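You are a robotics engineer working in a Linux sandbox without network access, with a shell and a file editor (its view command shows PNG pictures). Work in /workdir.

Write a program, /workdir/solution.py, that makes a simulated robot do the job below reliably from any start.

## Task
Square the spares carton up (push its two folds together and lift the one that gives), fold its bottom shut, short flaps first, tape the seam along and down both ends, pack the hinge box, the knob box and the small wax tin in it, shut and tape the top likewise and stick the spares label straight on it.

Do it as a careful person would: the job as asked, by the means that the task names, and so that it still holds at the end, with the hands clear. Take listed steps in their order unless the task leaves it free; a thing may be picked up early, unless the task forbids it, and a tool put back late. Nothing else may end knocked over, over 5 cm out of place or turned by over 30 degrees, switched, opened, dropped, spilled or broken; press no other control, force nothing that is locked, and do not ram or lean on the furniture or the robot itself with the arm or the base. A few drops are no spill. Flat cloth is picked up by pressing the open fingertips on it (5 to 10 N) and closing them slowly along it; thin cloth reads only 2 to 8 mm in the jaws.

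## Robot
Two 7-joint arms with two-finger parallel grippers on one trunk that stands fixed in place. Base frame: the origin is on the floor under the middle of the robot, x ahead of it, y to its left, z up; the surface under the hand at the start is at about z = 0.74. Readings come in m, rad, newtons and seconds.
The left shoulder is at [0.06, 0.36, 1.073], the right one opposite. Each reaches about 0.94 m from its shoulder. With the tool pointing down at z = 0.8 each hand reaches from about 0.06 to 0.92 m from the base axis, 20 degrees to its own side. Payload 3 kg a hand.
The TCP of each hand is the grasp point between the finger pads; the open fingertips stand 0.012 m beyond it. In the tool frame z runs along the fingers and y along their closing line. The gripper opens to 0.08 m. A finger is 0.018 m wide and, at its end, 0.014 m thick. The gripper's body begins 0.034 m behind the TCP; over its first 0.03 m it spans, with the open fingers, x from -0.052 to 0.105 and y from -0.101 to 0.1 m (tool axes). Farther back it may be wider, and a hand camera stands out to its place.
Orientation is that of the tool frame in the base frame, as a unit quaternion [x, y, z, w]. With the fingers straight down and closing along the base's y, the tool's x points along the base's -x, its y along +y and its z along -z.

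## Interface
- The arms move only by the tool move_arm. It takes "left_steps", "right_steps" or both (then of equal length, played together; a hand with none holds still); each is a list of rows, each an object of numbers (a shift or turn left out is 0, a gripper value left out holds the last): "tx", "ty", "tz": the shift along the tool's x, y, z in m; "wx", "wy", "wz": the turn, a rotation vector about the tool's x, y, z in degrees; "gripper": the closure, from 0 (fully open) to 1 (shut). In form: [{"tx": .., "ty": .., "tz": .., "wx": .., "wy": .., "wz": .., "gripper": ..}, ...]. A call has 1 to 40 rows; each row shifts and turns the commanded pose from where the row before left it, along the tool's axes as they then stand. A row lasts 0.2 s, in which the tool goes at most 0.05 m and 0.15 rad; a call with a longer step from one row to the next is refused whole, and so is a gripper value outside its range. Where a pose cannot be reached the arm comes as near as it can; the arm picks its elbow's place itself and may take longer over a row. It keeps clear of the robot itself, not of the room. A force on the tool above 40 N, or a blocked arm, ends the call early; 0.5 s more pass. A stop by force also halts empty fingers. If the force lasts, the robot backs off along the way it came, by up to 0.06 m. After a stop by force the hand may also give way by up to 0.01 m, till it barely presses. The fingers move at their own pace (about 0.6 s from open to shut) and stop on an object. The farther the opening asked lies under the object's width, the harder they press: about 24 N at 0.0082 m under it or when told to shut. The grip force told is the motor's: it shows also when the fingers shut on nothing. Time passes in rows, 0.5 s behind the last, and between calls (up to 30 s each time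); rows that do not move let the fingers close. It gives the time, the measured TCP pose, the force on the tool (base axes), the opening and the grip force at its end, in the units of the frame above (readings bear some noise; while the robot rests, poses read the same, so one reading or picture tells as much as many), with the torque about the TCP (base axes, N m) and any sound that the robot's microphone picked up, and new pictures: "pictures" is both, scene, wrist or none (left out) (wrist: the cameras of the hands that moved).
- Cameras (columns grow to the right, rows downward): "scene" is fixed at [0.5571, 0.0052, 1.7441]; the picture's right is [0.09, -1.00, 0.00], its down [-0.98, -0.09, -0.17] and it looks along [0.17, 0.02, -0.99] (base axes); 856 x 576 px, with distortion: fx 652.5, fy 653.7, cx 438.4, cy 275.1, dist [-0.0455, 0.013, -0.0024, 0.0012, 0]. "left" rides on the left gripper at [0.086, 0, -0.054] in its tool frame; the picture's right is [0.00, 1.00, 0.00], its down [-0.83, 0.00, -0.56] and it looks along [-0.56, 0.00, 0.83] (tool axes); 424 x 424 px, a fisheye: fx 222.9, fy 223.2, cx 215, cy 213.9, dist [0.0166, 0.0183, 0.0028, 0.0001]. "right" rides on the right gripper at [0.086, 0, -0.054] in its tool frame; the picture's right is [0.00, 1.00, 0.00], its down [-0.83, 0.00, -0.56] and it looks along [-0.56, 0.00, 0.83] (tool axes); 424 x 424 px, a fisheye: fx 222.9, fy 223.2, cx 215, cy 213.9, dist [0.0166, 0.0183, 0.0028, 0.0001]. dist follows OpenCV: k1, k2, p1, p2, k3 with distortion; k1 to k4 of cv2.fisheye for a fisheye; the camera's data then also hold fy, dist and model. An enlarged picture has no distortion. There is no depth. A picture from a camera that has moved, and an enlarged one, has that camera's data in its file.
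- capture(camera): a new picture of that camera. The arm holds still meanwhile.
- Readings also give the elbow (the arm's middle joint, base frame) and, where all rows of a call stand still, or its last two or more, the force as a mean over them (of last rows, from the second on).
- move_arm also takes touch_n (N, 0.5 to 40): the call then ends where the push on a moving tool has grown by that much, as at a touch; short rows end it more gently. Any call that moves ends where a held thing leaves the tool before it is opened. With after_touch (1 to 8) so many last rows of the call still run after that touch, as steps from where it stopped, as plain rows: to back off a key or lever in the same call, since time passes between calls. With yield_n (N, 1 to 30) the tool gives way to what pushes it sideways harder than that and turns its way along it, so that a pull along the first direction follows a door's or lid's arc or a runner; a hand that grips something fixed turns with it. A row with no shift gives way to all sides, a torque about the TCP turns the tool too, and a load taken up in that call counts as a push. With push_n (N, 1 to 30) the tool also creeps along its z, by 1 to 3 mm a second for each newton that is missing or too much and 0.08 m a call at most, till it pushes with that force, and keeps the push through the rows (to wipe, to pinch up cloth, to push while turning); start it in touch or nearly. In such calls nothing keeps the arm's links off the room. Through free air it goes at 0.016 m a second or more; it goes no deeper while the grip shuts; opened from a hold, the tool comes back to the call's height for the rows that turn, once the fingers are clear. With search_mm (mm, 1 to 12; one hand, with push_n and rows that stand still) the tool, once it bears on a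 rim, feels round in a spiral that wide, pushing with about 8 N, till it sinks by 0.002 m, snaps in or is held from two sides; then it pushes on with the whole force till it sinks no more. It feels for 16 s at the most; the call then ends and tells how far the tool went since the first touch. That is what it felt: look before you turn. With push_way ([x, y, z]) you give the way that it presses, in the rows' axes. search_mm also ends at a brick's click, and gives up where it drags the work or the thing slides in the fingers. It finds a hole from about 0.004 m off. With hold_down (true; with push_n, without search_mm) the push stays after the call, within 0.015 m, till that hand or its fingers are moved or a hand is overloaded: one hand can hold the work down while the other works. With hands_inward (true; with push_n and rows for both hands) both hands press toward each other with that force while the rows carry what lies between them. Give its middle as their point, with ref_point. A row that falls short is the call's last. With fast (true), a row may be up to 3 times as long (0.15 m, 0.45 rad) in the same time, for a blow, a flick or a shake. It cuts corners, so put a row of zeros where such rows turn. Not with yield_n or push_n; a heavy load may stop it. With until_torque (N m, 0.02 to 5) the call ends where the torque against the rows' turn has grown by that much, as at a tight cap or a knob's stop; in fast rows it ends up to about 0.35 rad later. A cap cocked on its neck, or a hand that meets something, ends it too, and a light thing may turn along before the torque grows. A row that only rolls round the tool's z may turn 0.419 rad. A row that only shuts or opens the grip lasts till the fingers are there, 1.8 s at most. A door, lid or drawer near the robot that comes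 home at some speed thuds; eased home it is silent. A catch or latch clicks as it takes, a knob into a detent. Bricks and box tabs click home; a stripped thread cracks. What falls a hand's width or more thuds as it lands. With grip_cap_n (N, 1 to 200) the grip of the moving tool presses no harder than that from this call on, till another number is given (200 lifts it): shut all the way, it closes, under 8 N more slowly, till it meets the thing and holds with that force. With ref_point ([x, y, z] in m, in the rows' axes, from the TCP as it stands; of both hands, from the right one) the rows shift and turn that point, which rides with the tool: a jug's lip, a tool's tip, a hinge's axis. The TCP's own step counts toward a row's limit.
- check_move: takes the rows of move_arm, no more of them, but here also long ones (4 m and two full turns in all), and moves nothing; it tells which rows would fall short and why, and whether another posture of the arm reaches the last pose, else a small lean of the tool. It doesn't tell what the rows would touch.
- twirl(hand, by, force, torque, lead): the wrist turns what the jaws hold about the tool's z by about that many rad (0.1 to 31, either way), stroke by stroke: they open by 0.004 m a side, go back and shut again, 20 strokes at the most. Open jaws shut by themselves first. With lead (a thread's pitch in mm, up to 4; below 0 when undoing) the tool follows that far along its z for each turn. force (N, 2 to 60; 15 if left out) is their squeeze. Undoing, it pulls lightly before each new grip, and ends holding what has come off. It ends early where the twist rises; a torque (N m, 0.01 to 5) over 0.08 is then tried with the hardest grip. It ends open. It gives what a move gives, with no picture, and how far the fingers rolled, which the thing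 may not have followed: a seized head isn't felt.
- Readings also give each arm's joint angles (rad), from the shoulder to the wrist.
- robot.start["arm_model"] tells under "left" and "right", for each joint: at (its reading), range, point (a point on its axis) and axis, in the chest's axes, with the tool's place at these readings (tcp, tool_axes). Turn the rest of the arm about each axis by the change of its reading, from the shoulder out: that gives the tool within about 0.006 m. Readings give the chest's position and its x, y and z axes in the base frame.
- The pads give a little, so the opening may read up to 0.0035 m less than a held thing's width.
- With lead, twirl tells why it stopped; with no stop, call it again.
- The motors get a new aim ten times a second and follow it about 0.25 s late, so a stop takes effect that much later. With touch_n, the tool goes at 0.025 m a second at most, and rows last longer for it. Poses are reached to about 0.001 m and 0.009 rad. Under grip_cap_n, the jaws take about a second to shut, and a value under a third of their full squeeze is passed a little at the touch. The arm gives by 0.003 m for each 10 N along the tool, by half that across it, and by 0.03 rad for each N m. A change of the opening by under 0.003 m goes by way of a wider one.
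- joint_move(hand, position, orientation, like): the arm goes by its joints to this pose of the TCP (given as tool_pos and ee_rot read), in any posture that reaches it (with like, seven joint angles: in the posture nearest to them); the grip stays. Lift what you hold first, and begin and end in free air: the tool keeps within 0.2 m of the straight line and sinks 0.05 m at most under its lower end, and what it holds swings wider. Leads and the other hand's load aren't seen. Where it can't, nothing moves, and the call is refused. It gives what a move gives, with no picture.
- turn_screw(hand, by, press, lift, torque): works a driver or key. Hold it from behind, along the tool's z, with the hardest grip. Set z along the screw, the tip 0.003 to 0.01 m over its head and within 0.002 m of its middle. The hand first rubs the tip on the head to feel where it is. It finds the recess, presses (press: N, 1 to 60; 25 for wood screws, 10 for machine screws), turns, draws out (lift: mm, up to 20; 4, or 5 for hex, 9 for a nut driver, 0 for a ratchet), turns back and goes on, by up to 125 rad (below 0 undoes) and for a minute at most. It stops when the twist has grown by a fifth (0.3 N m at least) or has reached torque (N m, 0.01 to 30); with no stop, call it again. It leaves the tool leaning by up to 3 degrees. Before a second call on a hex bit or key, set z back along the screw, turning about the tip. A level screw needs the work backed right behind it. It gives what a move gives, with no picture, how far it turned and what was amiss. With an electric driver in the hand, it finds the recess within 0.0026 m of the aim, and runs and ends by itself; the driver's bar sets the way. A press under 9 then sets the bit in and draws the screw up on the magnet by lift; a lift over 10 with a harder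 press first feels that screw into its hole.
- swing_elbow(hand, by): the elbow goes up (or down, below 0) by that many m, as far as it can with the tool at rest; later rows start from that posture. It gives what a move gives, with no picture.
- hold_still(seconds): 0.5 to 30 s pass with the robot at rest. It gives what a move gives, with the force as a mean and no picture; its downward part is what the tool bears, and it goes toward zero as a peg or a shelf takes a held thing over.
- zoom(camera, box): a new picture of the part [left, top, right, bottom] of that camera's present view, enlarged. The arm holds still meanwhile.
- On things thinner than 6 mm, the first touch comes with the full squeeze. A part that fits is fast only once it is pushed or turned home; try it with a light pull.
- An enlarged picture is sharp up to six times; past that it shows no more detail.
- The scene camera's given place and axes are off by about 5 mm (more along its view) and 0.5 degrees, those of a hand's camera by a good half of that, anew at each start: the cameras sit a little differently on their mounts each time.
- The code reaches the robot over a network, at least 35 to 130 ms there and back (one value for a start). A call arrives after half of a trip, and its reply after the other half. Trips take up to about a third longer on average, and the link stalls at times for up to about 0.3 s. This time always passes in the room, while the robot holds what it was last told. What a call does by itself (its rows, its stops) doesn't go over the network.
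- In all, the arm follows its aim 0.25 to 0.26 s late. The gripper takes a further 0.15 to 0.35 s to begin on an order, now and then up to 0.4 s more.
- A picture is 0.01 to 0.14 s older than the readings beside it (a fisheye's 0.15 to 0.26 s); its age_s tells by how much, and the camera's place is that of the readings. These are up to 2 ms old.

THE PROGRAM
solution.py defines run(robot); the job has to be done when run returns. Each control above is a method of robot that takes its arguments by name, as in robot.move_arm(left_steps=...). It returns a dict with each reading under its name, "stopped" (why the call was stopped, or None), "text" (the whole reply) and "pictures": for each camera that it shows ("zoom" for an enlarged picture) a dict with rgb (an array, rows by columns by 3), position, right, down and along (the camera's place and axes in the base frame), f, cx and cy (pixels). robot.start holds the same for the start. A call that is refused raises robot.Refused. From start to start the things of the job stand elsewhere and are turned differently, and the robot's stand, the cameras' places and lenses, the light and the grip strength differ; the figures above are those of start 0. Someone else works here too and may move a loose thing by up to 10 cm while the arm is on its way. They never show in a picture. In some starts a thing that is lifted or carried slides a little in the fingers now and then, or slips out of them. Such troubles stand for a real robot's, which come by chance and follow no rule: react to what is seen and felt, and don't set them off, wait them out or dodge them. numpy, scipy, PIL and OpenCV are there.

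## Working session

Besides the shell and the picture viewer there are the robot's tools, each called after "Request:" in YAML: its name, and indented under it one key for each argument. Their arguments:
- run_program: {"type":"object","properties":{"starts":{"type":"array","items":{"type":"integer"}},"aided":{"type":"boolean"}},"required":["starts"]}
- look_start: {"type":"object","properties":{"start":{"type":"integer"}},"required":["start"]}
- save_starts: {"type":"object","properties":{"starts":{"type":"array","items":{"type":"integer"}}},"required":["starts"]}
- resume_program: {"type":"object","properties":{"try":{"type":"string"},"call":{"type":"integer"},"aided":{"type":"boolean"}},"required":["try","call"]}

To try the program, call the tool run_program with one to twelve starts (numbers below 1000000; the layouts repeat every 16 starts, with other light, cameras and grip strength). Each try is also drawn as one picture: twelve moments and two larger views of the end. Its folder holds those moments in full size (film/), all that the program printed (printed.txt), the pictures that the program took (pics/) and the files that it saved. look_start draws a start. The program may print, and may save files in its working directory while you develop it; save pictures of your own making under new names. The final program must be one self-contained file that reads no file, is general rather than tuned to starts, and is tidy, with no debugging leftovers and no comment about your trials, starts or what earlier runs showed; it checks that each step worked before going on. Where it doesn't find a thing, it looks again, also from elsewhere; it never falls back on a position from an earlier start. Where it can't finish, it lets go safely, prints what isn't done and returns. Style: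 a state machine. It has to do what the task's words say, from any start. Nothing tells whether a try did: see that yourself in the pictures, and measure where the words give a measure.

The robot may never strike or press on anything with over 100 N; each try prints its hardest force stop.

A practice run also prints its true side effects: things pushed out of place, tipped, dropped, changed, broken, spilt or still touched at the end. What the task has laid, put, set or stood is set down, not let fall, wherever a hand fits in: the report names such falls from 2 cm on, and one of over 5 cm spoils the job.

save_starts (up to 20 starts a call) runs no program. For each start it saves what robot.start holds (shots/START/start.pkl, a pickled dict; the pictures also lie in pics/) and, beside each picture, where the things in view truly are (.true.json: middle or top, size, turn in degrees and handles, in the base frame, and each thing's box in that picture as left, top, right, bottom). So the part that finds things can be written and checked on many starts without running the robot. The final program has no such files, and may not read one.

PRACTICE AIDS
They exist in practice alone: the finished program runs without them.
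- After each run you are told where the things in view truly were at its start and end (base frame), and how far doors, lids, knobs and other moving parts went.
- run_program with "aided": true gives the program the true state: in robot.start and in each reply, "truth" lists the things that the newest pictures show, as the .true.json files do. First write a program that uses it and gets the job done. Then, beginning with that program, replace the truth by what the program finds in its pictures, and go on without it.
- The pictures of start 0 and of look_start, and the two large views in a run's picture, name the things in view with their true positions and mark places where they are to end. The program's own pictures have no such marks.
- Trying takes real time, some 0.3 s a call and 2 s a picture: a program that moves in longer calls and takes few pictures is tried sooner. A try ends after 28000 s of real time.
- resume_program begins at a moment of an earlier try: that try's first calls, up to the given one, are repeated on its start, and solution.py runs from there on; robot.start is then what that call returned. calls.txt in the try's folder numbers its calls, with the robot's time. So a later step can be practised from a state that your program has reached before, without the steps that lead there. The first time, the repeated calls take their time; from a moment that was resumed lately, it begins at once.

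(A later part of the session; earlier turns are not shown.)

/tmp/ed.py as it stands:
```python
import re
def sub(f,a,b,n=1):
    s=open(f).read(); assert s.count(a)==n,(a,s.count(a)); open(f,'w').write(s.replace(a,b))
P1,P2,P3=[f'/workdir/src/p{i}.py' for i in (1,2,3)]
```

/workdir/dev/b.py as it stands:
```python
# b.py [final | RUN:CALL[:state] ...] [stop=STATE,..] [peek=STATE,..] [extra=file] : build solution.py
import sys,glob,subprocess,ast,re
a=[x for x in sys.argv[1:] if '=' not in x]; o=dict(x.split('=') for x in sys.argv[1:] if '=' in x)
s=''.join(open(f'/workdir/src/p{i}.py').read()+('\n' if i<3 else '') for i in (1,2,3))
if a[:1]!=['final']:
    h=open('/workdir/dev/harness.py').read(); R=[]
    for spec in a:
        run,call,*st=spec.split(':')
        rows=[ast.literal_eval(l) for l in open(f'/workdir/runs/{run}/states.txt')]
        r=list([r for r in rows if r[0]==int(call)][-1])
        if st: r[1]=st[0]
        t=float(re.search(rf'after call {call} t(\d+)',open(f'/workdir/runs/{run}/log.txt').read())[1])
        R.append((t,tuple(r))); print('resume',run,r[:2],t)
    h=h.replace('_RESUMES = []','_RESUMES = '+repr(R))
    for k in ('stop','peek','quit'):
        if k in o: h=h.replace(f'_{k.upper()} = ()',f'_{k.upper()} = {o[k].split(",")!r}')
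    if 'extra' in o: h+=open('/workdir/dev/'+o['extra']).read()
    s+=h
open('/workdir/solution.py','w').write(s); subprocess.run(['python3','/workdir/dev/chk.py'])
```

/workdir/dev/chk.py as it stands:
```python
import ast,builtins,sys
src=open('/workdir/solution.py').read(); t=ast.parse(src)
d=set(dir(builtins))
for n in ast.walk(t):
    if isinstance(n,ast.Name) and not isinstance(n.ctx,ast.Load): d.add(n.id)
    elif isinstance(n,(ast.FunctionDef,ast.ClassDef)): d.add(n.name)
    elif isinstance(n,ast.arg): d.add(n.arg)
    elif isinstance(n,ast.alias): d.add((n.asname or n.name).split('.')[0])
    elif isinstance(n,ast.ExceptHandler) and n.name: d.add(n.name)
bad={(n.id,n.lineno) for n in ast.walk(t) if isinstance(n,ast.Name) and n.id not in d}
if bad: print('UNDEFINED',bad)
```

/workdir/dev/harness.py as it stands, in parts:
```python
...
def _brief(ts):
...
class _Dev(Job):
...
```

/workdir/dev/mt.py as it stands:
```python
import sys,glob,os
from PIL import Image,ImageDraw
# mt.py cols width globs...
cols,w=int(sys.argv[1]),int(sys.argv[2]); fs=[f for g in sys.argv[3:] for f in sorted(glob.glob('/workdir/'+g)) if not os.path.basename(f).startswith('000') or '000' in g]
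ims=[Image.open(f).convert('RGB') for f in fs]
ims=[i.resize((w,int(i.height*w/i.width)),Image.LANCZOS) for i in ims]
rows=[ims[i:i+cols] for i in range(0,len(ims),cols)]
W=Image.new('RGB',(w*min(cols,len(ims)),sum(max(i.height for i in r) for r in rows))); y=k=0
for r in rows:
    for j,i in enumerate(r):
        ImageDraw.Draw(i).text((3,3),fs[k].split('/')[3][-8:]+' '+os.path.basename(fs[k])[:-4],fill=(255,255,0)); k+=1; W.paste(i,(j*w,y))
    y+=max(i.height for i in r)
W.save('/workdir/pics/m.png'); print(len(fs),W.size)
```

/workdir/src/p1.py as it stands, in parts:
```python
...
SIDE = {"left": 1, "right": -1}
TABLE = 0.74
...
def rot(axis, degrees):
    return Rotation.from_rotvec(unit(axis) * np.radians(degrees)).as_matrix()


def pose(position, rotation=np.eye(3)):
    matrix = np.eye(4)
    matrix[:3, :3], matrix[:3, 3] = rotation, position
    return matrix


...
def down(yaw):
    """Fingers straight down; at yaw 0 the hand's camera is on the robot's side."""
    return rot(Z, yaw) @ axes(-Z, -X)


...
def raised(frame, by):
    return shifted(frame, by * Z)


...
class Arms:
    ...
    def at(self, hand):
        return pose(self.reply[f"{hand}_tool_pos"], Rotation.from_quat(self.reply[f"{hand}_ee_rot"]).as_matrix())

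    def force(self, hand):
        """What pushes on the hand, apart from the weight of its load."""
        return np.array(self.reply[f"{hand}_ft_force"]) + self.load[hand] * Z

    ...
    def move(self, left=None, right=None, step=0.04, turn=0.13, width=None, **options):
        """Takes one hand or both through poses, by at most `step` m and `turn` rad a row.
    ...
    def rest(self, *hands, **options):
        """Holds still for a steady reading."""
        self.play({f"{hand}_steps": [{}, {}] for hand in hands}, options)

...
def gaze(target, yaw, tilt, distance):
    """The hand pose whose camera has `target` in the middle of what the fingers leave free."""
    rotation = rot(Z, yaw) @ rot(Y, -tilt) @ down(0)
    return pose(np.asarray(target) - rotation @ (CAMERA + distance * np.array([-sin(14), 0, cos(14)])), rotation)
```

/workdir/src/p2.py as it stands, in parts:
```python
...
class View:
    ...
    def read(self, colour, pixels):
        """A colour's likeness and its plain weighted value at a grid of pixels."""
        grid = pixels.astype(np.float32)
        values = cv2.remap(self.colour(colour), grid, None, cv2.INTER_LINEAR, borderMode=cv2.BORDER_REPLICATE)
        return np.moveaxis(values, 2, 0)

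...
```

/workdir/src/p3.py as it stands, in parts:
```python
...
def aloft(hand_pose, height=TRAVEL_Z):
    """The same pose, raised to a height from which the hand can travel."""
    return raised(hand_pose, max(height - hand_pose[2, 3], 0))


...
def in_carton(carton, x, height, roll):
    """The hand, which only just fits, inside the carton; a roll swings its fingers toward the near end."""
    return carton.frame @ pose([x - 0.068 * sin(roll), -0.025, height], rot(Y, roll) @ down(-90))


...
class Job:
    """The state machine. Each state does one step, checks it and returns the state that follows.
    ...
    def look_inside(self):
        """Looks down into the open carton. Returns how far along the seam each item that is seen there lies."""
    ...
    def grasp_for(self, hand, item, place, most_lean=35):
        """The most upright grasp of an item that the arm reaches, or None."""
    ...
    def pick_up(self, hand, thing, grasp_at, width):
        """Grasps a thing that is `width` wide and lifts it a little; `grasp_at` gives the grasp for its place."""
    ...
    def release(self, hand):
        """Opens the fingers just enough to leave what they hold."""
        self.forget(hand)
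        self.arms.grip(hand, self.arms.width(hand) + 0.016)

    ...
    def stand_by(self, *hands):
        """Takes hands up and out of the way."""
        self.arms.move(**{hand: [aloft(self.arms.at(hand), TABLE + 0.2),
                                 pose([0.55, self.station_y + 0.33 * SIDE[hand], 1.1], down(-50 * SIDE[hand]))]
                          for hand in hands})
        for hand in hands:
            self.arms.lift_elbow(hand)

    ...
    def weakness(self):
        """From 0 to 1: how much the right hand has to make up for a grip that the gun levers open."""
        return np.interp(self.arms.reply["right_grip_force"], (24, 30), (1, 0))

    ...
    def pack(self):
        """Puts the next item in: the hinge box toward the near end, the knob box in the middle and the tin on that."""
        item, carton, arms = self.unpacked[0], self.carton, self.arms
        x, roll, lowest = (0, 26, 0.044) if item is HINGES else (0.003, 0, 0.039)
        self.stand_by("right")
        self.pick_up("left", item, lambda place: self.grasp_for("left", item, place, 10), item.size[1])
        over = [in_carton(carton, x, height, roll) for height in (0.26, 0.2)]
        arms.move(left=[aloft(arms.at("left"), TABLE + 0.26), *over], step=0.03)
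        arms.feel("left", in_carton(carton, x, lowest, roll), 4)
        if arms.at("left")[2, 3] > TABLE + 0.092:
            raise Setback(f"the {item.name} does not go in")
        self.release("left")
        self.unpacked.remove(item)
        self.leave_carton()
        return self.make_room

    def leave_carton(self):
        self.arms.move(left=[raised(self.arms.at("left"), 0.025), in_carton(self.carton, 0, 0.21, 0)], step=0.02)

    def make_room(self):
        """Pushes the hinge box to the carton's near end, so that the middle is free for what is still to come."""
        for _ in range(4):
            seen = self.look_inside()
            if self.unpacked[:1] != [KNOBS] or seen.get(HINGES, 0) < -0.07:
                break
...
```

```bash
cd /workdir; grep -A100 "STATE fetch_gun" runs/055_start273/log.txt | grep -v "_note\|fit shaded\|views\|pick_up\|set_down\|lift_elb" | sed 's/<logged:[0-9]*//; s/\[left_still.*//' | cut -c1-150; ls runs/055_start273; python3 dev/mt.py 2 600 runs/055_start273/ends*
```

```text
STATE fetch_gun after call 146 t340 inverted
    fit red [ 0.668 -0.534 65.106  0.74 ] score 0.82 from [ 0.666 -0.535 65.1  ]
  153 t362 fetch_gun:1360 R[ 0.766 -0.099  1.139] f[-0.3  0.1 -3.4] w22.0 
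  154 t363 fetch_gun:1360 R[ 0.792 -0.056  1.142] f[-0.2  1.5 -4.3] w22.0 
  157 t366 put_gun_back:1340<fetch_gun:1362 R[ 0.791 -0.055  1.149] f[-0.5  0.1 -3.9] w22.0 
  158 t372 put_gun_back:1344<fetch_gun:1362 R[ 0.6   -0.473  1.029] f[ 0.8 -0.5 -3.5] w22.0 
STATE fetch_gun after call 163 t384 inverted
    fit red [ 0.668 -0.534 65.289  0.74 ] score 0.81 from [ 0.668 -0.534 65.106]
  170 t402 fetch_gun:1360 R[ 0.764 -0.099  1.144] f[ 0.3  0.2 -3.4] w21.9 
  171 t404 fetch_gun:1360 R[ 0.788 -0.055  1.146] f[ 0.  -0.6 -4. ] w21.9 
  174 t407 put_gun_back:1340<fetch_gun:1362 R[ 0.793 -0.055  1.148] f[ 0.3 -0.2 -4.1] w21.9 
  175 t413 put_gun_back:1344<fetch_gun:1362 R[ 0.598 -0.474  1.032] f[-0.2 -0.4 -4.6] w21.9 
STATE fetch_gun after call 180 t424 inverted
    fit red [ 0.67  -0.533 65.972  0.74 ] score 0.83 from [ 0.668 -0.534 65.289]
  187 t443 fetch_gun:1360 R[ 0.766 -0.102  1.143] f[ 0.1  0.3 -3.2] w22.1 
  188 t444 fetch_gun:1360 R[ 0.792 -0.058  1.146] f[-0.4  0.1 -4.7] w22.1 
    fit red [ 1.299 -0.    -0.002  0.302] score 0.47 from [0. 0. 0.]
  191 t448 fetch_gun:1364 R[ 0.784 -0.055  1.056] f[ 0.2 -0.4 -4.8] w22.1 
STATE tape_far_end after call 191 t448 inverted
  192 t453 push:261<meet:1312<tape_far_end:1369 R[ 0.77  -0.055  1.056] f[ 0.7 -0.1 -3.3] w22.1 
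  193 t455 tape_far_end:1371 R[ 0.764 -0.055  1.065] f[ 3.6 -0.3 -4.1] w24.7 HEARD rip, rip 
  194 t459 roll:1319<tape_far_end:1374 R[ 0.755 -0.054  1.126] f[ 0.  -0.3 -4.1] w21.8 HEARD rip 
  195 t464 push:261<meet:1312<tape_far_end:1376 R[ 0.755 -0.053  1.117] f[ 0.5 -0.4 -0.7] w21.8 HEARD rip 
  196 t466 roll:1319<tape_far_end:1377 R[ 0.718 -0.052  1.117] f[ 0.9 -0.7  3.8] w21.8 HEARD rip 
STATE tape_seam after call 196 t466 inverted
  197 t471 tape_seam:1389 L[0.646 0.014 0.949] f[ 0.3  0.1 -0.3] w30.8
  198 t472 hold_down:1279<tape_seam:1391 L[0.647 0.012 0.939] f[ 1.5 -0.6  8.1] w30.8
  199 t474 push:261<hold_down:1280<tape_seam:1391 L[0.647 0.011 0.938] f[-2.   0.9 18.1] w30.8 
  200 t480 roll:1319<tape_seam:1392 R[ 0.439 -0.04   1.072] f[-0.8 -0.7  2.8] w22.9 HEARD rip, rip, rip, rip 
STATE tape_near_end after call 200 t480 inverted
  201 t486 roll:1319<tape_near_end:1398 R[ 0.353 -0.034  1.014] f[-0.5  0.2 -4.2] w21.7 HEARD rip 
  202 t490 push:261<meet:1312<tape_near_end:1399 R[ 0.367 -0.035  1.014] f[-3.9  0.1 -3.5] w21.7 HEARD rip 
  203 t493 roll:1319<tape_near_end:1400 R[ 0.368 -0.037  0.975] f[-3.1 -0.9 -3.9] w22.5 HEARD rip 
  204 t495 tape_near_end:1403 R[ 0.406 -0.038  1.018] f[ 0.4  0.1 -4.5] w22.9 HEARD rip 
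  205 t497 tape_near_end:1403 R[ 0.434 -0.041  1.035] f[-3.   0.2 -3.8] w22.9 HEARD snap 
STATE check_tape after call 205 t497 inverted
  206 t501 put_gun_back:1340<check_tape:1410<_check:1743 R[ 0.406 -0.042  1.163] f[ 0.1 -0.1 -4.5] w22.9 
  207 t503 put_gun_back:1342<check_tape:1410<_check:1743 L[0.646 0.052 1.049] f[-0.2 -0.1  0. ] w30.8
  208 t508 put_gun_back:1344<check_tape:1410<_check:1743 R[ 0.602 -0.473  1.03 ] f[-0.5 -0.3 -4.2] w22.0
  217 t530 _check:1746 L[0.772 0.067 1.109] f[ 0.1  0.  -0.9] w30.8 R[ 0.459 -0.084  1.073] f[-0.2  0.8  0.9] w38.1 [left hand out of reach, approache
SETBACK check_tape: Setback('the left hand fell short of its aim')
  218 t531 let_go:761 R[ 0.459 -0.084  1.072] f[-0.3 -0.5  0.1] w38.1
  219 t532 let_go:761 L[0.772 0.067 1.109] f[-0.5  0.4  0.2] w30.8
calls.txt
film
film.png
joints.pkl
log.txt
pics
printed.txt
solution.py
states.txt
truth.pklTraceback (most recent call last):
    fh = fp.fileno()
         ^^^^^^^^^
AttributeError: '_idat' object has no attribute 'fileno'

During handling of the above exception, another exception occurred:

Traceback (most recent call last):
  File "/workdir/dev/mt.py", line 13, in <module>
    W.save('/workdir/pics/m.png'); print(len(fs),W.size)
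    ~~~~~~^^^^^^^^^^^^^^^^^^^^^^^
ValueError: cannot write empty image
```

```bash
cd /workdir; grep -h INSIDE runs/05[01]*/log.txt | awk 'NR<=200' | grep -v knob | grep -o "truth.*" | grep -o "\[-[0-9]*, -*[0-9]*, [0-9]*\], [0-9]*" | sort | uniq -c | sort -k2 | awk '{printf "%s ", $0}'; echo; python3 - <<'EOF'
exec(open('/tmp/ed.py').read())
sub(P3,'x, roll, lowest = (0, 26, 0.044) if','x, roll, lowest = (0, 25, 0.049) if')
sub(P3,'''    def leave_carton(self):
        self.arms.move(left=[raised(self.arms.at("left"), 0.025), in_carton(self.carton, 0, 0.21, 0)], step=0.02)
''','''    def leave_carton(self):
        """Draws the hand out. A carton that comes up with it is levered off against the table."""
        arms = self.arms
        arms.move(left=raised(arms.at("left"), 0.025), step=0.02)
        if arms.force("left")[2] < -1.5:
            arms.move(left=[in_carton(self.carton, 0, 0.062, roll) for roll in (0, -8, 0)], step=0.008, turn=0.06)
        arms.move(left=in_carton(self.carton, 0, 0.21, 0), step=0.02)
''')
EOF
cat > dev/x9.py <<'EOF'


def _pack(s):
    item, carton, arms = s.unpacked[0], s.carton, s.arms
    s.stand_by("right")
    s.pick_up("left", item, lambda place: s.grasp_for("left", item, place, 10), item.size[1])
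    over = [in_carton(carton, 0, height, 26) for height in (0.26, 0.2, 0.07)]
    arms.move(left=[aloft(arms.at("left"), TABLE + 0.26), *over], step=0.03)
    for h in (0.056, 0.052, 0.049, 0.047, 0.045, 0.043):
        arms.move(left=in_carton(carton, 0, h, 26), step=0.004); arms.rest("left")
    s.release("left"); s.unpacked.remove(item)
    for h in (0.043, 0.04, 0.037):
        arms.move(left=in_carton(carton, 0, h, 26), step=0.004); arms.rest("left", pictures="wrist")
        arms.move(left=in_carton(carton, 0, h + 0.025, 26), step=0.02); arms.rest("left", pictures="wrist")
        print("  P", h, arms.force("left"), {k: v for k, v in arms.reply.items() if "mean" in k}, _brief(arms.reply["truth"]), file=_log)
        if arms.force("left")[2] < -1.5: break
    arms.move(left=in_carton(carton, 0, h, 26), step=0.01)
    s.leave_carton()
    s.look_inside()
    return None
_pack.__name__ = "pack"
_Dev.pack = _pack
EOF
python3 dev/b.py 051_start285:167:take_stock extra=x9.py quit=pack
```

```text
      1 [-10, -20, 169], 39       1 [-25, -24, 159], 33       1 [-27, -33, 22], 0       1 [-33, -26, 22], 0       1 [-38, -17, 191], 8       1 [-39, -22, 22], 0       1 [-39, -27, 22], 0       1 [-40, -22, 22], 0       1 [-40, -24, 22], 0       1 [-40, -25, 22], 0       1 [-41, -21, 22], 0       1 [-41, -25, 22], 0       1 [-42, -24, 22], 0       2 [-43, -21, 22], 0       1 [-43, -22, 22], 0       1 [-43, -23, 22], 0       1 [-44, -21, 22], 0       1 [-44, -26, 22], 0       1 [-45, -26, 22], 0       1 [-49, -17, 22], 0       1 [-49, -21, 22], 0       1 [-77, -23, 22], 0       2 [-77, -29, 22], 0       1 [-78, -22, 22], 0       1 [-78, -23, 22], 0       3 [-78, -25, 22], 0       1 [-78, -26, 22], 0       1 [-79, -20, 22], 0       2 [-79, -21, 22], 0       1 [-79, -22, 22], 0       1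 [-79, -23, 22], 0       2 [-79, -25, 22], 0       1 [-79, -26, 22], 0       1 [-8, -19, 170], 39       1 [-9, -23, 168], 40 
resume 051_start285 [167, 'take_stock'] 418.0
```

Request:
resume_program:
  try: "051_start285"
  call: 167
  aided: true

```text
start 285: the program ran to its end; ended at 498 s after 43 calls; force stops 0; side effects: sp carton is still touched; sp carton back is still touched; sp carton back top is still touched; sp carton front top is still touched; picture: runs/056_start285/film.png
truly, at the start (base frame, m): spares carton middle [0.715, 0.018, 0.742], turned -80.0 degrees; hinge box middle [0.905, 0.263, 0.755], turned 88.0 degrees; spares carton inside top [0.671, 0.01, 0.823], turned -80.0 degrees; knob box middle [0.677, 0.206, 0.758], turned 35.0 degrees; small wax tin middle [0.604, 0.35, 0.757], turned -154.0 degrees; spares label middle [0.812, -0.402, 0.815], turned -99.0 degrees; spares carton back bottom flap middle [0.654, -0.155, 0.751], turned to 0.0 degrees (shut 90.0, open 0.0); spares carton right bottom flap middle [0.663, -0.184, 0.745], turned to -0.0 degrees (shut 90.0, open 0.0); spares carton left wall middle [0.709, 0.048, 0.748], turned to 2.0 degrees (shut 90.0, open 0.0); spares carton left bottom flap middle [0.623, 0.032, 0.748], turned to 0.0 degrees (shut 90.0, open 0.0); spares carton back wall middle [0.743, -0.139, 0.751], turned to 178.0 degrees (shut 90.0, open 0.0); spares carton front bottom flap middle [0.625, 0.002, 0.742], turned to 0.0 degrees (shut 90.0, open 0.0); spares carton right wall middle [0.749, -0.169, 0.745], turned to 2.0 degrees (shut 90.0, open 0.0); red tape gun middle [0.663, -0.483, 0.769], turned 89.0 degrees; spares carton left top flap middle [0.795, 0.064,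 0.748], turned to 0.0 degrees (shut 90.0, open 0.0); spares carton front top flap middle [0.805, 0.035, 0.742], turned to 0.0 degrees (shut 90.0, open 0.0)
truly, at the end (base frame, m): spares carton middle [0.665, -0.129, 0.966], turned -178.0 degrees; hinge box middle [0.628, -0.076, 0.926], turned 91.0 degrees; spares carton inside top [0.675, -0.046, 0.924], turned -178.0 degrees; small wax tin middle [0.604, 0.35, 0.757], turned -154.0 degrees; spares label middle [0.812, -0.402, 0.815], turned -99.0 degrees; spares carton front bottom flap middle [0.677, -0.087, 0.918], turned to 90.0 degrees (shut 90.0, open 0.0); spares carton right bottom flap middle [0.603, -0.047, 0.903], turned to 89.7 degrees (shut 90.0, open 0.0); spares carton back bottom flap middle [0.669, -0.005, 0.918], turned to 90.0 degrees (shut 90.0, open 0.0); spares carton right wall middle [0.552, -0.05, 0.938], turned to 87.6 degrees (shut 90.0, open 0.0); spares carton left bottom flap middle [0.741, -0.046, 0.94], turned to 89.7 degrees (shut 90.0, open 0.0); spares carton back wall middle [0.654, 0.034, 0.967], turned to 92.4 degrees (shut 90.0, open 0.0); spares carton front top flap middle [0.642, -0.132, 1.054], turned to -1.4 degrees (shut 90.0, open 0.0); spares carton right top flap middle [0.53, -0.053, 1.022], turned to 1.1 degrees (shut 90.0, open 0.0); spares carton left wall middle [0.768, -0.044, 0.996], turned to 87.6 degrees (shut 90.0, open 0.0); spares carton back top flap middle [0.631, 0.052, 1.051], turned to -28.7 degrees (shut 90.0, open 0.0); spares carton left top flap middle [0.746, -0.046, 1.08], turned to -1.1 degrees (shut 90.0, open 0.0)
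truly, parts that move: spares carton back bottom flap turns from 90 (shut) to 0 (open) degrees: 0 at the start, -62.7 to 90.3 on the way, 90 at the end; spares carton right bottom flap turns from 90 (shut) to 0 (open) degrees: -0 at the start, -0 to 126 on the way, 89.7 at the end; spares carton left wall turns from 90 (shut) to 0 (open) degrees: 2 at the start, 2 to 135 on the way, 87.6 at the end; spares carton left bottom flap turns from 90 (shut) to 0 (open) degrees: 0 at the start, 0 to 127 on the way, 89.7 at the end; spares carton back wall turns from 90 (shut) to 0 (open) degrees: 178 at the start, 45 to 178 on the way, 92.4 at the end; spares carton front bottom flap turns from 90 (shut) to 0 (open) degrees: 0 at the start, -8.1 to 90.3 on the way, 90 at the end; spares carton right wall turns from 90 (shut) to 0 (open) degrees: 2 at the start, 2 to 135 on the way, 87.6 at the end; spares carton left top flap turns from 90 (shut) to 0 (open) degrees: 0 at the start, -1.4 to 0 on the way, -1.1 at the end
Not done: pack the carton, fold the top shut, tape the top, stick the label on.
```

```bash
cd /workdir; grep -A60 "STATE pack" runs/056_start285/log.txt | grep -v "fit \|pick_up" | sed 's/<logged:[0-9]*//' | cut -c1-230; ls runs/056_start285/film runs/056_start285/pics | tail -22; python3 dev/mt.py 3 450 $(ls runs/056_start285/pics/*left.png | tail -3) $(ls runs/056_start285/film/* | tail -3)
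```

```text
STATE pack after call 179 t445 upright
  180 t447 stand_by:1029<_pack:1748 R[ 0.551 -0.379  1.1  ] f[ 1.1 -0.4  0.8] w39.7
  182 t452 rest:236<views:785<close_in:822 L[0.817 0.309 0.886] f[0.2 0.7 0. ] w79.8
  187 t466 _pack:1751 L[ 0.612 -0.077  0.81 ] f[-0.1  0.1 -1.6] w47.7
  188 t468 _pack:1753 L[ 0.614 -0.076  0.796] f[ 0.5 -0.4 -2.3] w47.7
  189 t469 rest:236<_pack:1753 L[ 0.614 -0.076  0.796] f[ 0.4  1.1 -1.7] w47.7
  190 t470 _pack:1753 L[ 0.612 -0.076  0.792] f[ 0.3 -0.9 -1.2] w47.7
  191 t471 rest:236<_pack:1753 L[ 0.612 -0.077  0.792] f[-0.1 -0.5 -1.3] w47.7
  192 t472 _pack:1753 L[ 0.613 -0.075  0.789] f[-0.8 -0.3 -1.2] w47.7
  193 t473 rest:236<_pack:1753 L[ 0.613 -0.075  0.789] f[-0.2 -0.5 -0.6] w47.7
  194 t474 _pack:1753 L[ 0.614 -0.075  0.787] f[-0.6  0.8  0.2] w47.7
  195 t476 rest:236<_pack:1753 L[ 0.614 -0.075  0.787] f[0.1 0.8 0.7] w47.7
  196 t477 _pack:1753 L[ 0.613 -0.075  0.786] f[1.8 0.9 0.9] w47.7
  197 t478 rest:236<_pack:1753 L[ 0.613 -0.075  0.786] f[1.2 0.8 2. ] w47.7
  198 t479 _pack:1753 L[ 0.615 -0.076  0.785] f[-1.7  1.3  4.6] w47.7
  199 t480 rest:236<_pack:1753 L[ 0.615 -0.076  0.785] f[-1.8  0.9  4.7] w47.7
  200 t482 grip:231<release:912<_pack:1754 L[ 0.615 -0.077  0.785] f[-0.2  0.3 -0.2] w63.5
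  201 t483 _pack:1756 L[ 0.612 -0.076  0.784] f[ 2.2 -1.   5.2] w63.5
  202 t484 rest:236<_pack:1756 L[ 0.612 -0.076  0.784] f[ 2.1 -1.   4.8] w63.5
  203 t485 _pack:1757 L[ 0.611 -0.075  0.806] f[-0.4 -0.1 -2.9] w63.6
  204 t486 rest:236<_pack:1757 L[ 0.611 -0.075  0.806] f[-0.3  0.2 -3.1] w63.6
  P 0.043 [-0.3  0.2 -3.1] {'left_mean force': [-0.29, 0.22, -2.53], 'right_mean force': [-0.2, 0.07, -0.06]} in[ 0.656 -0.047  0.768] y180 rbf90 fbf90 bbf90 lbf90 lw88 btf-29
  205 t488 _pack:1760 L[ 0.612 -0.075  0.784] f[-1.1  1.1  6.6] w63.5
  206 t489 leave_carton:1462<_pack:1761 L[ 0.61  -0.074  0.805] f[ 1.1  0.2 -2.4] w63.6
  207 t493 leave_carton:1464<_pack:1761 L[ 0.641 -0.075  0.8  ] f[ 0.1  0.2 -0.6] w63.5
  208 t496 leave_carton:1465<_pack:1761 L[ 0.642 -0.076  0.95 ] f[-0.4 -0.2 -3.3] w63.5
  209 t496 views:784<look_inside:854<look_inside:1722 L[ 0.642 -0.076  0.95 ] f[-1.1  0.9 -2.5] w63.5
  210 t498 rest:236<views:785<look_inside:854 L[ 0.642 -0.076  0.95 ] f[ 0.9 -0.2 -2.1] w63.5
    INSIDE {} truth {'hinge box': ([-15, -25, 186], 15)}
212_right.json
212_right.png
214_left.json
214_left.png
217_left.json
217_left.png
217_right.json
217_right.png
219_left.json
219_left.png
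221_left.json
221_left.png
221_right.json
221_right.png
224_left.json
224_left.png
246_left.json
246_left.png
248_left.json
248_left.png
254_left.json
254_left.png
6 (1350, 731)
```

View /workdir/pics/m.png

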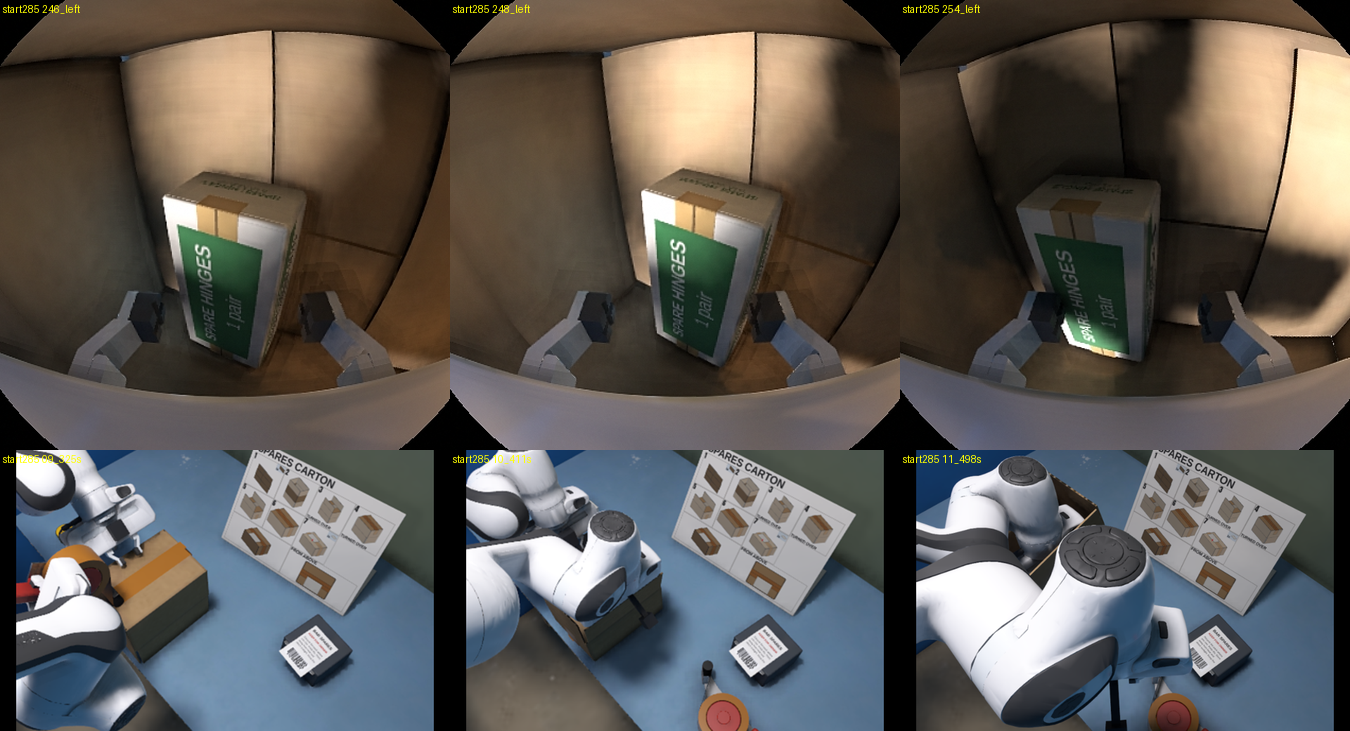

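```bash
cd /workdir; python3 - <<'EOF'
exec(open('/tmp/ed.py').read())
sub(P3,'x, roll, lowest = (0, 25, 0.049) if','x, roll, lowest = (0, 24, 0.049) if')
sub(P3,'''            arms.move(left=[in_carton(self.carton, 0, 0.062, roll) for roll in (0, -8, 0)], step=0.008, turn=0.06)
''','''            arms.move(left=[deep, in_carton(self.carton, 0, 0.046, 0)], step=0.008, turn=0.06)
''')
sub(P3,'''        """Draws the hand out. A carton that comes up with it is levered off against the table."""
        arms = self.arms
        arms.move(left=raised(arms.at("left"), 0.025), step=0.02)
''','''        """Draws the hand out. A carton that comes up with it is levered off by a finger on what lies inside."""
        arms, deep = self.arms, self.arms.at("left")
        arms.move(left=raised(deep, 0.025), step=0.02)
''')
EOF
python3 dev/b.py 051_start285:167:take_stock extra=x9.py quit=pack
```

```text
resume 051_start285 [167, 'take_stock'] 418.0
```

Request:
resume_program:
  try: "051_start285"
  call: 167
  aided: true

```text
start 285: the program ran to its end; ended at 498 s after 43 calls; force stops 0; side effects: none; picture: runs/057_start285/film.png
truly, at the start (base frame, m): spares carton middle [0.715, 0.018, 0.742], turned -80.0 degrees; hinge box middle [0.905, 0.263, 0.755], turned 88.0 degrees; spares carton inside top [0.671, 0.01, 0.823], turned -80.0 degrees; knob box middle [0.677, 0.206, 0.758], turned 35.0 degrees; small wax tin middle [0.604, 0.35, 0.757], turned -154.0 degrees; spares label middle [0.812, -0.402, 0.815], turned -99.0 degrees; spares carton back bottom flap middle [0.654, -0.155, 0.751], turned to 0.0 degrees (shut 90.0, open 0.0); spares carton right bottom flap middle [0.663, -0.184, 0.745], turned to -0.0 degrees (shut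 90.0, open 0.0); spares carton left wall middle [0.709, 0.048, 0.748], turned to 2.0 degrees (shut 90.0, open 0.0); spares carton left bottom flap middle [0.623, 0.032, 0.748], turned to 0.0 degrees (shut 90.0, open 0.0); spares carton back wall middle [0.743, -0.139, 0.751], turned to 178.0 degrees (shut 90.0, open 0.0); spares carton front bottom flap middle [0.625, 0.002, 0.742], turned to 0.0 degrees (shut 90.0, open 0.0); spares carton right wall middle [0.749, -0.169, 0.745], turned to 2.0 degrees (shut 90.0, open 0.0); red tape gun middle [0.663, -0.483, 0.769], turned 89.0 degrees; spares carton left top flap middle [0.795, 0.064, 0.748], turned to 0.0 degrees (shut 90.0, open 0.0); spares carton front top flap middle [0.805, 0.035, 0.742], turned to 0.0 degrees (shut 90.0, open 0.0)
truly, at the end (base frame, m): spares carton middle [0.652, -0.132, 0.792], turned 180.0 degrees; hinge box middle [0.616, -0.078, 0.762], turned 87.0 degrees; spares carton inside top [0.652, -0.051, 0.748], turned 180.0 degrees; knob box middle [0.696, 0.256, 0.758], turned 40.0 degrees; spares label middle [0.812, -0.402, 0.815], turned -99.0 degrees; spares carton front top flap middle [0.652, -0.133, 0.884], turned to -1.4 degrees (shut 90.0, open 0.0); spares carton right top flap middle [0.536, -0.05, 0.88], turned to -1.1 degrees (shut 90.0, open 0.0); spares carton left top flap middle [0.762, -0.051, 0.88], turned to -1.1 degrees (shut 90.0, open 0.0); spares carton back top flap middle [0.646, 0.051, 0.879], turned to -28.6 degrees (shut 90.0, open 0.0); spares carton back wall middle [0.646, 0.031, 0.792], turned to 92.4 degrees (shut 90.0, open 0.0); spares carton right wall middle [0.537, -0.05, 0.792], turned to 87.6 degrees (shut 90.0, open 0.0); spares carton left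 wall middle [0.761, -0.051, 0.792], turned to 87.6 degrees (shut 90.0, open 0.0); spares carton front bottom flap middle [0.652, -0.092, 0.742], turned to 90.0 degrees (shut 90.0, open 0.0); spares carton right bottom flap middle [0.578, -0.049, 0.745], turned to 89.7 degrees (shut 90.0, open 0.0); spares carton back bottom flap middle [0.646, -0.01, 0.742], turned to 90.0 degrees (shut 90.0, open 0.0); spares carton left bottom flap middle [0.72, -0.053, 0.745], turned to 89.7 degrees (shut 90.0, open 0.0)
truly, parts that move: spares carton back bottom flap turns from 90 (shut) to 0 (open) degrees: 0 at the start, 0 to 90.1 on the way, 90 at the end; spares carton right bottom flap turns from 90 (shut) to 0 (open) degrees: -0 at the start, -0 to 89.9 on the way, 89.7 at the end; spares carton left wall turns from 90 (shut) to 0 (open) degrees: 2 at the start, 2 to 87.6 on the way, 87.6 at the end; spares carton left bottom flap turns from 90 (shut) to 0 (open) degrees: 0 at the start, 0 to 89.9 on the way, 89.7 at the end; spares carton back wall turns from 90 (shut) to 0 (open) degrees: 178 at the start, 92.4 to 178 on the way, 92.4 at the end; spares carton front bottom flap turns from 90 (shut) to 0 (open) degrees: 0 at the start, 0 to 90.2 on the way, 90 at the end; spares carton right wall turns from 90 (shut) to 0 (open) degrees: 2 at the start, 2 to 87.6 on the way, 87.6 at the end; spares carton left top flap turns from 90 (shut) to 0 (open) degrees: 0 at the start, -1.2 to 0 on the way, -1.1 at the end
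Not done: pack the carton, fold the top shut, tape the top, stick the label on.
```

```bash
cd /workdir; grep -A60 "STATE pack" runs/057_start285/log.txt | grep -v "fit \|pick_up\|rest:" | sed 's/<logged:[0-9]*//' | cut -c1-230
```

```text
STATE pack after call 179 t445 upright
  180 t447 stand_by:1029<_pack:1748 R[ 0.551 -0.379  1.099] f[-0.6 -0.8 -0.3] w39.7
  187 t466 _pack:1751 L[ 0.613 -0.077  0.811] f[ 0.1 -1.  -0.1] w47.9
  188 t468 _pack:1753 L[ 0.613 -0.077  0.797] f[ 1.1 -0.1 -1.7] w47.9
  190 t470 _pack:1753 L[ 0.613 -0.077  0.791] f[ 0.8  0.3 -1.5] w47.9
  192 t473 _pack:1753 L[ 0.613 -0.076  0.79 ] f[ 0.   0.2 -1.4] w47.9
  194 t475 _pack:1753 L[ 0.613 -0.075  0.787] f[ 0.7 -0.3  0.3] w47.9
  196 t477 _pack:1753 L[ 0.614 -0.076  0.786] f[0.  0.8 3.4] w47.9
  198 t479 _pack:1753 L[ 0.614 -0.077  0.785] f[-2.2  0.8  4.8] w47.9
  200 t482 grip:231<release:912<_pack:1754 L[ 0.614 -0.077  0.785] f[ 0.1  0.4 -0.9] w63.7
  201 t484 _pack:1756 L[ 0.613 -0.076  0.784] f[-2.   1.8  6. ] w63.7
  203 t486 _pack:1757 L[ 0.612 -0.076  0.805] f[-0.6  0.2 -2.8] w63.8
  P 0.043 [ 0.1 -0.2 -2.3] {'left_mean force': [0.03, 0.09, -2.44], 'right_mean force': [-0.16, 0.13, -0.06]} in[ 0.657 -0.048  0.768] y180 rbf90 fbf90 bbf90 lbf90 lw88 btf-29
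  205 t489 _pack:1760 L[ 0.613 -0.076  0.784] f[-1.   2.2  7.1] w63.7
  206 t490 leave_carton:1462<_pack:1761 L[ 0.612 -0.076  0.807] f[ 0.2 -0.2 -3.2] w63.7
  207 t493 leave_carton:1464<_pack:1761 L[ 0.644 -0.076  0.793] f[ 2.6  1.4 14.3] w64.4
  208 t496 leave_carton:1465<_pack:1761 L[ 0.644 -0.076  0.949] f[ 0.2 -0.4 -1.2] w63.6
  209 t497 views:784<look_inside:854<look_inside:1722 L[ 0.642 -0.077  0.95 ] f[ 0.4 -0.3  1.3] w63.6
    INSIDE {'hinge box': -26} truth {'hinge box': ([-27, -27, 22], 0)}
```

```bash
cd /workdir; cp -r src dev/src_ctx13a
cat > dev/x8.py <<'EOF'


_ct = Job.check_tape
def _check(s):
    nxt = _ct(s)
    a, c = s.arms, s.carton
    h = "right" if c.y < 0.01 else "left"; sd = SIDE[h]; top = TABLE + c.top; ims = []
    s.stand_by(*SIDE)
    for p in (pose([c.x + 0.13, c.y + sd * 0.04, top + 0.07], rot(Y, -10) @ down(-150 * sd)),
              gaze([c.x - 0.11, c.y, top - 0.03], -15 * sd, 30, 0.25)):
        with suppress(Setback):
            a.move(**{h: [aloft(a.at(h), top + 0.14), aloft(p, top + 0.14), p]})
        a.rest(h, pictures="wrist"); ims.append(a.reply["pictures"][h]["rgb"])
    cv2.imwrite(f"ends_{s.face}.png", np.hstack(ims)[:, :, ::-1])
    s.stand_by(h)
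    return nxt
_check.__name__ = "check_tape"
def _maybe(s):
    return _check(s) if getattr(s, "weak", 0) > 0.3 else _ct(s)
_maybe.__name__ = "check_tape"
_Dev.check_tape = _maybe
def _weakness(s):
    s.weak = float(Job.weakness(s)); return s.weak
_Dev.weakness = _weakness
EOF
sed -n '/^    def leave_carton/,/^    def make_room/p' src/p3.py; grep -n "top" src/p2.py | sed -n 1,12p; python3 dev/b.py extra=x8.py; awk 'length>120' src/*.py | wc -l
```

```text
    def leave_carton(self):
        """Draws the hand out. A carton that comes up with it is levered off by a finger on what lies inside."""
        arms, deep = self.arms, self.arms.at("left")
        arms.move(left=raised(deep, 0.025), step=0.02)
        if arms.force("left")[2] < -1.5:
            arms.move(left=[deep, in_carton(self.carton, 0, 0.046, 0)], step=0.008, turn=0.06)
        arms.move(left=in_carton(self.carton, 0, 0.21, 0), step=0.02)

    def make_room(self):
96:        row, top = np.arange(len(merit)), 1 + np.argmax(merit, 1)
97:        before, peak, after = (steps[row, top + k] for k in (-1, 0, 1))
98:        offset = offsets[top] + np.clip((after - before) / (2 * np.maximum(2 * peak - before - after, 1e-3)), -1, 1)
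101:        found = shown & self.shows(edges) & (merit.max(1) > 0) & (drop[row, top] > 0.15) & (peak > 12)
215:            top = np.unravel_index(np.argmax(response), response.shape)
216:            yield np.array([xs[top], ys[top], self.yaws[turned[top]], TABLE])
217:            response[np.hypot(xs - xs[top], ys - ys[top]) < radius] = -1
245:    """The opened carton: `lying` on its front wall, standing `inverted` on its top flaps, or `upright`.
275:    def top(self):
317:        spots = carry(self.frame, block(np.linspace(-0.1, 0.1, 41), (-0.055, -0.008, 0.008, 0.055), [self.top]))
0
```

Request:
run_program:
  starts: [273,287,285,293,256,288,294,295,296,297,298,299]
  aided: true

```text
start 273: the program ran to its end; ended at 1081 s after 430 calls; force stops 0; side effects: none; picture: runs/058_start273/film.png
truly, at the start (base frame, m): spares carton middle [0.695, -0.113, 0.742], turned -73.0 degrees; hinge box middle [0.743, 0.159, 0.755], turned 119.0 degrees; spares carton inside top [0.653, -0.126, 0.823], turned -73.0 degrees; knob box middle [0.575, 0.068, 0.758], turned 6.0 degrees; small wax tin middle [0.898, 0.132, 0.757], turned -172.0 degrees; spares label middle [0.885, -0.467, 0.815], turned -94.0 degrees; spares carton front bottom flap middle [0.608, -0.14, 0.742], turned to 0.0 degrees (shut 90.0, open 0.0); spares carton back bottom flap middle [0.656, -0.293, 0.751], turned to 0.0 degrees (shut 90.0, open 0.0); spares carton left bottom flap middle [0.603, -0.11, 0.748], turned to 0.0 degrees (shut 90.0, open 0.0); spares carton back wall middle [0.743, -0.265, 0.751], turned to 178.0 degrees (shut 90.0, open 0.0); spares carton left wall middle [0.686, -0.084, 0.748], turned to 2.0 degrees (shut 90.0, open 0.0); red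 tape gun middle [0.666, -0.535, 0.769], turned 65.0 degrees; spares carton left top flap middle [0.77, -0.058, 0.748], turned to 0.0 degrees (shut 90.0, open 0.0); spares carton front top flap middle [0.783, -0.085, 0.742], turned to 0.0 degrees (shut 90.0, open 0.0); spares carton back top flap middle [0.831, -0.238, 0.751], turned to 0.0 degrees (shut 90.0, open 0.0)
truly, at the end (base frame, m): spares carton middle [0.64, -0.133, 0.792], turned 180.0 degrees; spares label middle [0.64, -0.091, 0.845], turned -90.0 degrees; red tape gun middle [0.672, -0.528, 0.769], turned 66.0 degrees; spares carton back top flap middle [0.637, -0.01, 0.843], turned to 90.0 degrees (shut 90.0, open 0.0); spares carton front top flap middle [0.64, -0.092, 0.843], turned to 90.2 degrees (shut 90.0, open 0.0); spares carton back wall middle [0.637, 0.031, 0.792], turned to 91.3 degrees (shut 90.0, open 0.0); spares carton right top flap middle [0.567, -0.05, 0.839], turned to 89.9 degrees (shut 90.0, open 0.0); spares carton left top flap middle [0.71, -0.052, 0.839], turned to 89.9 degrees (shut 90.0, open 0.0)
truly, parts that move: spares carton front bottom flap turns from 90 (shut) to 0 (open) degrees: 0 at the start, -10.1 to 90.3 on the way, 90 at the end; spares carton back bottom flap turns from 90 (shut) to 0 (open) degrees: 0 at the start, -59.5 to 90.3 on the way, 90 at the end; spares carton left bottom flap turns from 90 (shut) to 0 (open) degrees: 0 at the start, 0 to 127.2 on the way, 89.7 at the end; spares carton back wall turns from 90 (shut) to 0 (open) degrees: 178 at the start, 45 to 178 on the way, 91.3 at the end; spares carton left wall turns from 90 (shut) to 0 (open) degrees: 2 at the start, 2 to 135 on the way, 88.7 at the end; spares carton left top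 flap turns from 90 (shut) to 0 (open) degrees: 0 at the start, -1.4 to 127.3 on the way, 89.9 at the end; spares carton front top flap turns from 90 (shut) to 0 (open) degrees: 0 at the start, -9.2 to 90.3 on the way, 90.2 at the end; spares carton back top flap turns from 90 (shut) to 0 (open) degrees: 0 at the start, -60.1 to 90.3 on the way, 90 at the end
clear_space: the small wax tin is out of reach
clear_space: the small wax tin is out of reach
clear_space: the small wax tin is not where it was
clear_space: the small wax tin is out of reach
The carton is packed, shut and labelled.

start 287: the program ran to its end; ended at 1072 s after 436 calls; force stops 0; side effects: none; picture: runs/058_start287/film.png
truly, at the start (base frame, m): hinge box middle [0.73, 0.247, 0.755], turned 7.0 degrees; spares carton inside top [0.64, -0.056, 0.823], turned -108.0 degrees; knob box middle [0.79, 0.15, 0.758], turned -137.0 degrees; small wax tin middle [0.868, 0.044, 0.757], turned 0.0 degrees; spares label middle [0.875, -0.364, 0.815], turned -91.0 degrees; spares carton back wall middle [0.633, -0.222, 0.751], turned to 178.0 degrees (shut 90.0, open 0.0); spares carton right wall middle [0.624, -0.251, 0.745], turned to 2.0 degrees (shut 90.0, open 0.0); spares carton back top flap middle [0.72, -0.25, 0.751], turned to 0.0 degrees (shut 90.0, open 0.0); spares carton right top flap middle [0.707, -0.277, 0.745], turned to -0.0 degrees (shut 90.0, open 0.0); spares carton back bottom flap middle [0.546, -0.194, 0.751], turned to 0.0 degrees (shut 90.0, open 0.0); spares carton right bottom flap middle [0.541, -0.224, 0.745], turned to -0.0 degrees (shut 90.0, open 0.0); spares carton front top flap middle [0.769, -0.098, 0.742], turned to 0.0 degrees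 (shut 90.0, open 0.0); spares carton left wall middle [0.692, -0.041, 0.748], turned to 2.0 degrees (shut 90.0, open 0.0); spares carton front bottom flap middle [0.595, -0.042, 0.742], turned to 0.0 degrees (shut 90.0, open 0.0); spares carton left top flap middle [0.775, -0.068, 0.748], turned to 0.0 degrees (shut 90.0, open 0.0); spares carton left bottom flap middle [0.608, -0.014, 0.748], turned to 0.0 degrees (shut 90.0, open 0.0)
truly, at the end (base frame, m): spares carton middle [0.645, -0.131, 0.792], turned 180.0 degrees; spares label middle [0.643, -0.087, 0.845], turned -90.0 degrees; red tape gun middle [0.726, -0.507, 0.769], turned 100.0 degrees; spares carton back top flap middle [0.639, -0.008, 0.843], turned to 90.0 degrees (shut 90.0, open 0.0); spares carton front top flap middle [0.645, -0.09, 0.843], turned to 90.2 degrees (shut 90.0, open 0.0); spares carton back wall middle [0.639, 0.033, 0.792], turned to 92.4 degrees (shut 90.0, open 0.0); spares carton right top flap middle [0.571, -0.047, 0.839], turned to 89.9 degrees (shut 90.0, open 0.0); spares carton left top flap middle [0.713, -0.051, 0.839], turned to 89.9 degrees (shut 90.0, open 0.0); spares carton right wall middle [0.53, -0.049, 0.792], turned to 87.6 degrees (shut 90.0, open 0.0)
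truly, parts that move: spares carton back wall turns from 90 (shut) to 0 (open) degrees: 178 at the start, 45 to 178 on the way, 92.4 at the end; spares carton right wall turns from 90 (shut) to 0 (open) degrees: 2 at the start, 2 to 135 on the way, 87.6 at the end; spares carton back top flap turns from 90 (shut) to 0 (open) degrees: 0 at the start, -62.2 to 90.3 on the way, 90 at the end; spares carton right top flap turns from 90 (shut) to 0 (open) degrees: -0 at the start, -0 to 131.4 on the way, 89.9 at the end; spares carton back bottom flap turns from 90 (shut) to 0 (open) degrees: 0 at the start, -61.3 to 90.3 on the way, 90 at the end; spares carton right bottom flap turns from 90 (shut) to 0 (open) degrees: -0 at the start, -0 to 127.8 on the way, 89.7 at the end; spares carton front top flap turns from 90 (shut) to 0 (open) degrees: 0 at the start, -9 to 90.3 on the way, 90.2 at the end; spares carton left wall turns from 90 (shut) to 0 (open) degrees: 2 at the start, 2 to 135 on the way, 87.6 at the end
fetch_gun: the tape gun slipped out
while letting go: the arm stopped in row 2 (right hand): the held thing left the tool; the commanded pose is now the measured one
The carton is packed, shut and labelled.

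start 285: the program ran to its end; ended at 793 s after 326 calls; force stops 1, the hardest at 40 N; side effects: none; picture: runs/058_start285/film.png
truly, at the start (base frame, m): spares carton middle [0.715, 0.018, 0.742], turned -80.0 degrees; hinge box middle [0.905, 0.263, 0.755], turned 88.0 degrees; spares carton inside top [0.671, 0.01, 0.823], turned -80.0 degrees; knob box middle [0.677, 0.206, 0.758], turned 35.0 degrees; small wax tin middle [0.604, 0.35, 0.757], turned -154.0 degrees; spares label middle [0.812, -0.402, 0.815], turned -99.0 degrees; spares carton back bottom flap middle [0.654, -0.155, 0.751], turned to 0.0 degrees (shut 90.0, open 0.0); spares carton right bottom flap middle [0.663, -0.184, 0.745], turned to -0.0 degrees (shut 90.0, open 0.0); spares carton left wall middle [0.709, 0.048, 0.748], turned to 2.0 degrees (shut 90.0, open 0.0); spares carton left bottom flap middle [0.623, 0.032, 0.748], turned to 0.0 degrees (shut 90.0, open 0.0); spares carton back wall middle [0.743, -0.139, 0.751], turned to 178.0 degrees (shut 90.0, open 0.0); spares carton front bottom flap middle [0.625, 0.002, 0.742], turned to 0.0 degrees (shut 90.0, open 0.0); spares carton right wall middle [0.749, -0.169, 0.745], turned to 2.0 degrees (shut 90.0, open 0.0); red tape gun middle [0.663, -0.483, 0.769], turned 89.0 degrees; spares carton left top flap middle [0.795, 0.064, 0.748], turned to 0.0 degrees (shut 90.0, open 0.0); spares carton front top flap middle [0.805, 0.035, 0.742], turned to 0.0 degrees (shut 90.0, open 0.0)
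truly, at the end (base frame, m): spares carton middle [0.645, -0.132, 0.792], turned -179.0 degrees; spares label middle [0.812, -0.402, 0.815], turned -99.0 degrees; label feeder middle [0.838, -0.406, 0.777], turned -99.0 degrees; red tape gun middle [0.733, -0.459, 0.769], turned 132.0 degrees; spares carton back top flap middle [0.636, -0.001, 0.867], turned to 53.1 degrees (shut 90.0, open 0.0); spares carton back wall middle [0.635, 0.031, 0.792], turned to 92.4 degrees (shut 90.0, open 0.0); spares carton right top flap middle [0.569, -0.05, 0.84], turned to 88.8 degrees (shut 90.0, open 0.0); spares carton front top flap middle [0.644, -0.1, 0.867], turned to 53.1 degrees (shut 90.0, open 0.0); spares carton left top flap middle [0.711, -0.051, 0.84], turned to 88.8 degrees (shut 90.0, open 0.0)
truly, parts that move: spares carton back bottom flap turns from 90 (shut) to 0 (open) degrees: 0 at the start, -63.1 to 90.3 on the way, 90 at the end; spares carton right bottom flap turns from 90 (shut) to 0 (open) degrees: -0 at the start, -0 to 125.8 on the way, 89.7 at the end; spares carton left wall turns from 90 (shut) to 0 (open) degrees: 2 at the start, 2 to 135 on the way, 87.6 at the end; spares carton left bottom flap turns from 90 (shut) to 0 (open) degrees: 0 at the start, 0 to 128.2 on the way, 89.7 at the end; spares carton back wall turns from 90 (shut) to 0 (open) degrees: 178 at the start, 45 to 178 on the way, 92.4 at the end; spares carton front bottom flap turns from 90 (shut) to 0 (open) degrees: 0 at the start, -7.9 to 90.3 on the way, 90 at the end; spares carton right wall turns from 90 (shut) to 0 (open) degrees: 2 at the start, 2 to 135 on the way, 87.6 at the end; spares carton left top flap turns from 90 (shut) to 0 (open) degrees: 0 at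 the start, -1.4 to 126.6 on the way, 88.8 at the end
fetch_gun: the arm stopped in row 10 (right hand): the held thing left the tool; the commanded pose is now the measured one
return_gun: the fingers came down on something by the tape gun
return_gun: the fingers came down on something by the tape gun
return_gun: the arm stopped in row 6 (right hand): the force on the tool passed its limit at 40 N (the readings are from after the stop); the commanded pose is now the measured one
return_gun: the fingers came down on something by the tape gun
return_gun: the fingers came down on something by the tape gun
Not done: tape the top, stick the label on.

start 293: the program ran to its end; ended at 940 s after 378 calls; force stops 0; side effects: none; picture: runs/058_start293/film.png
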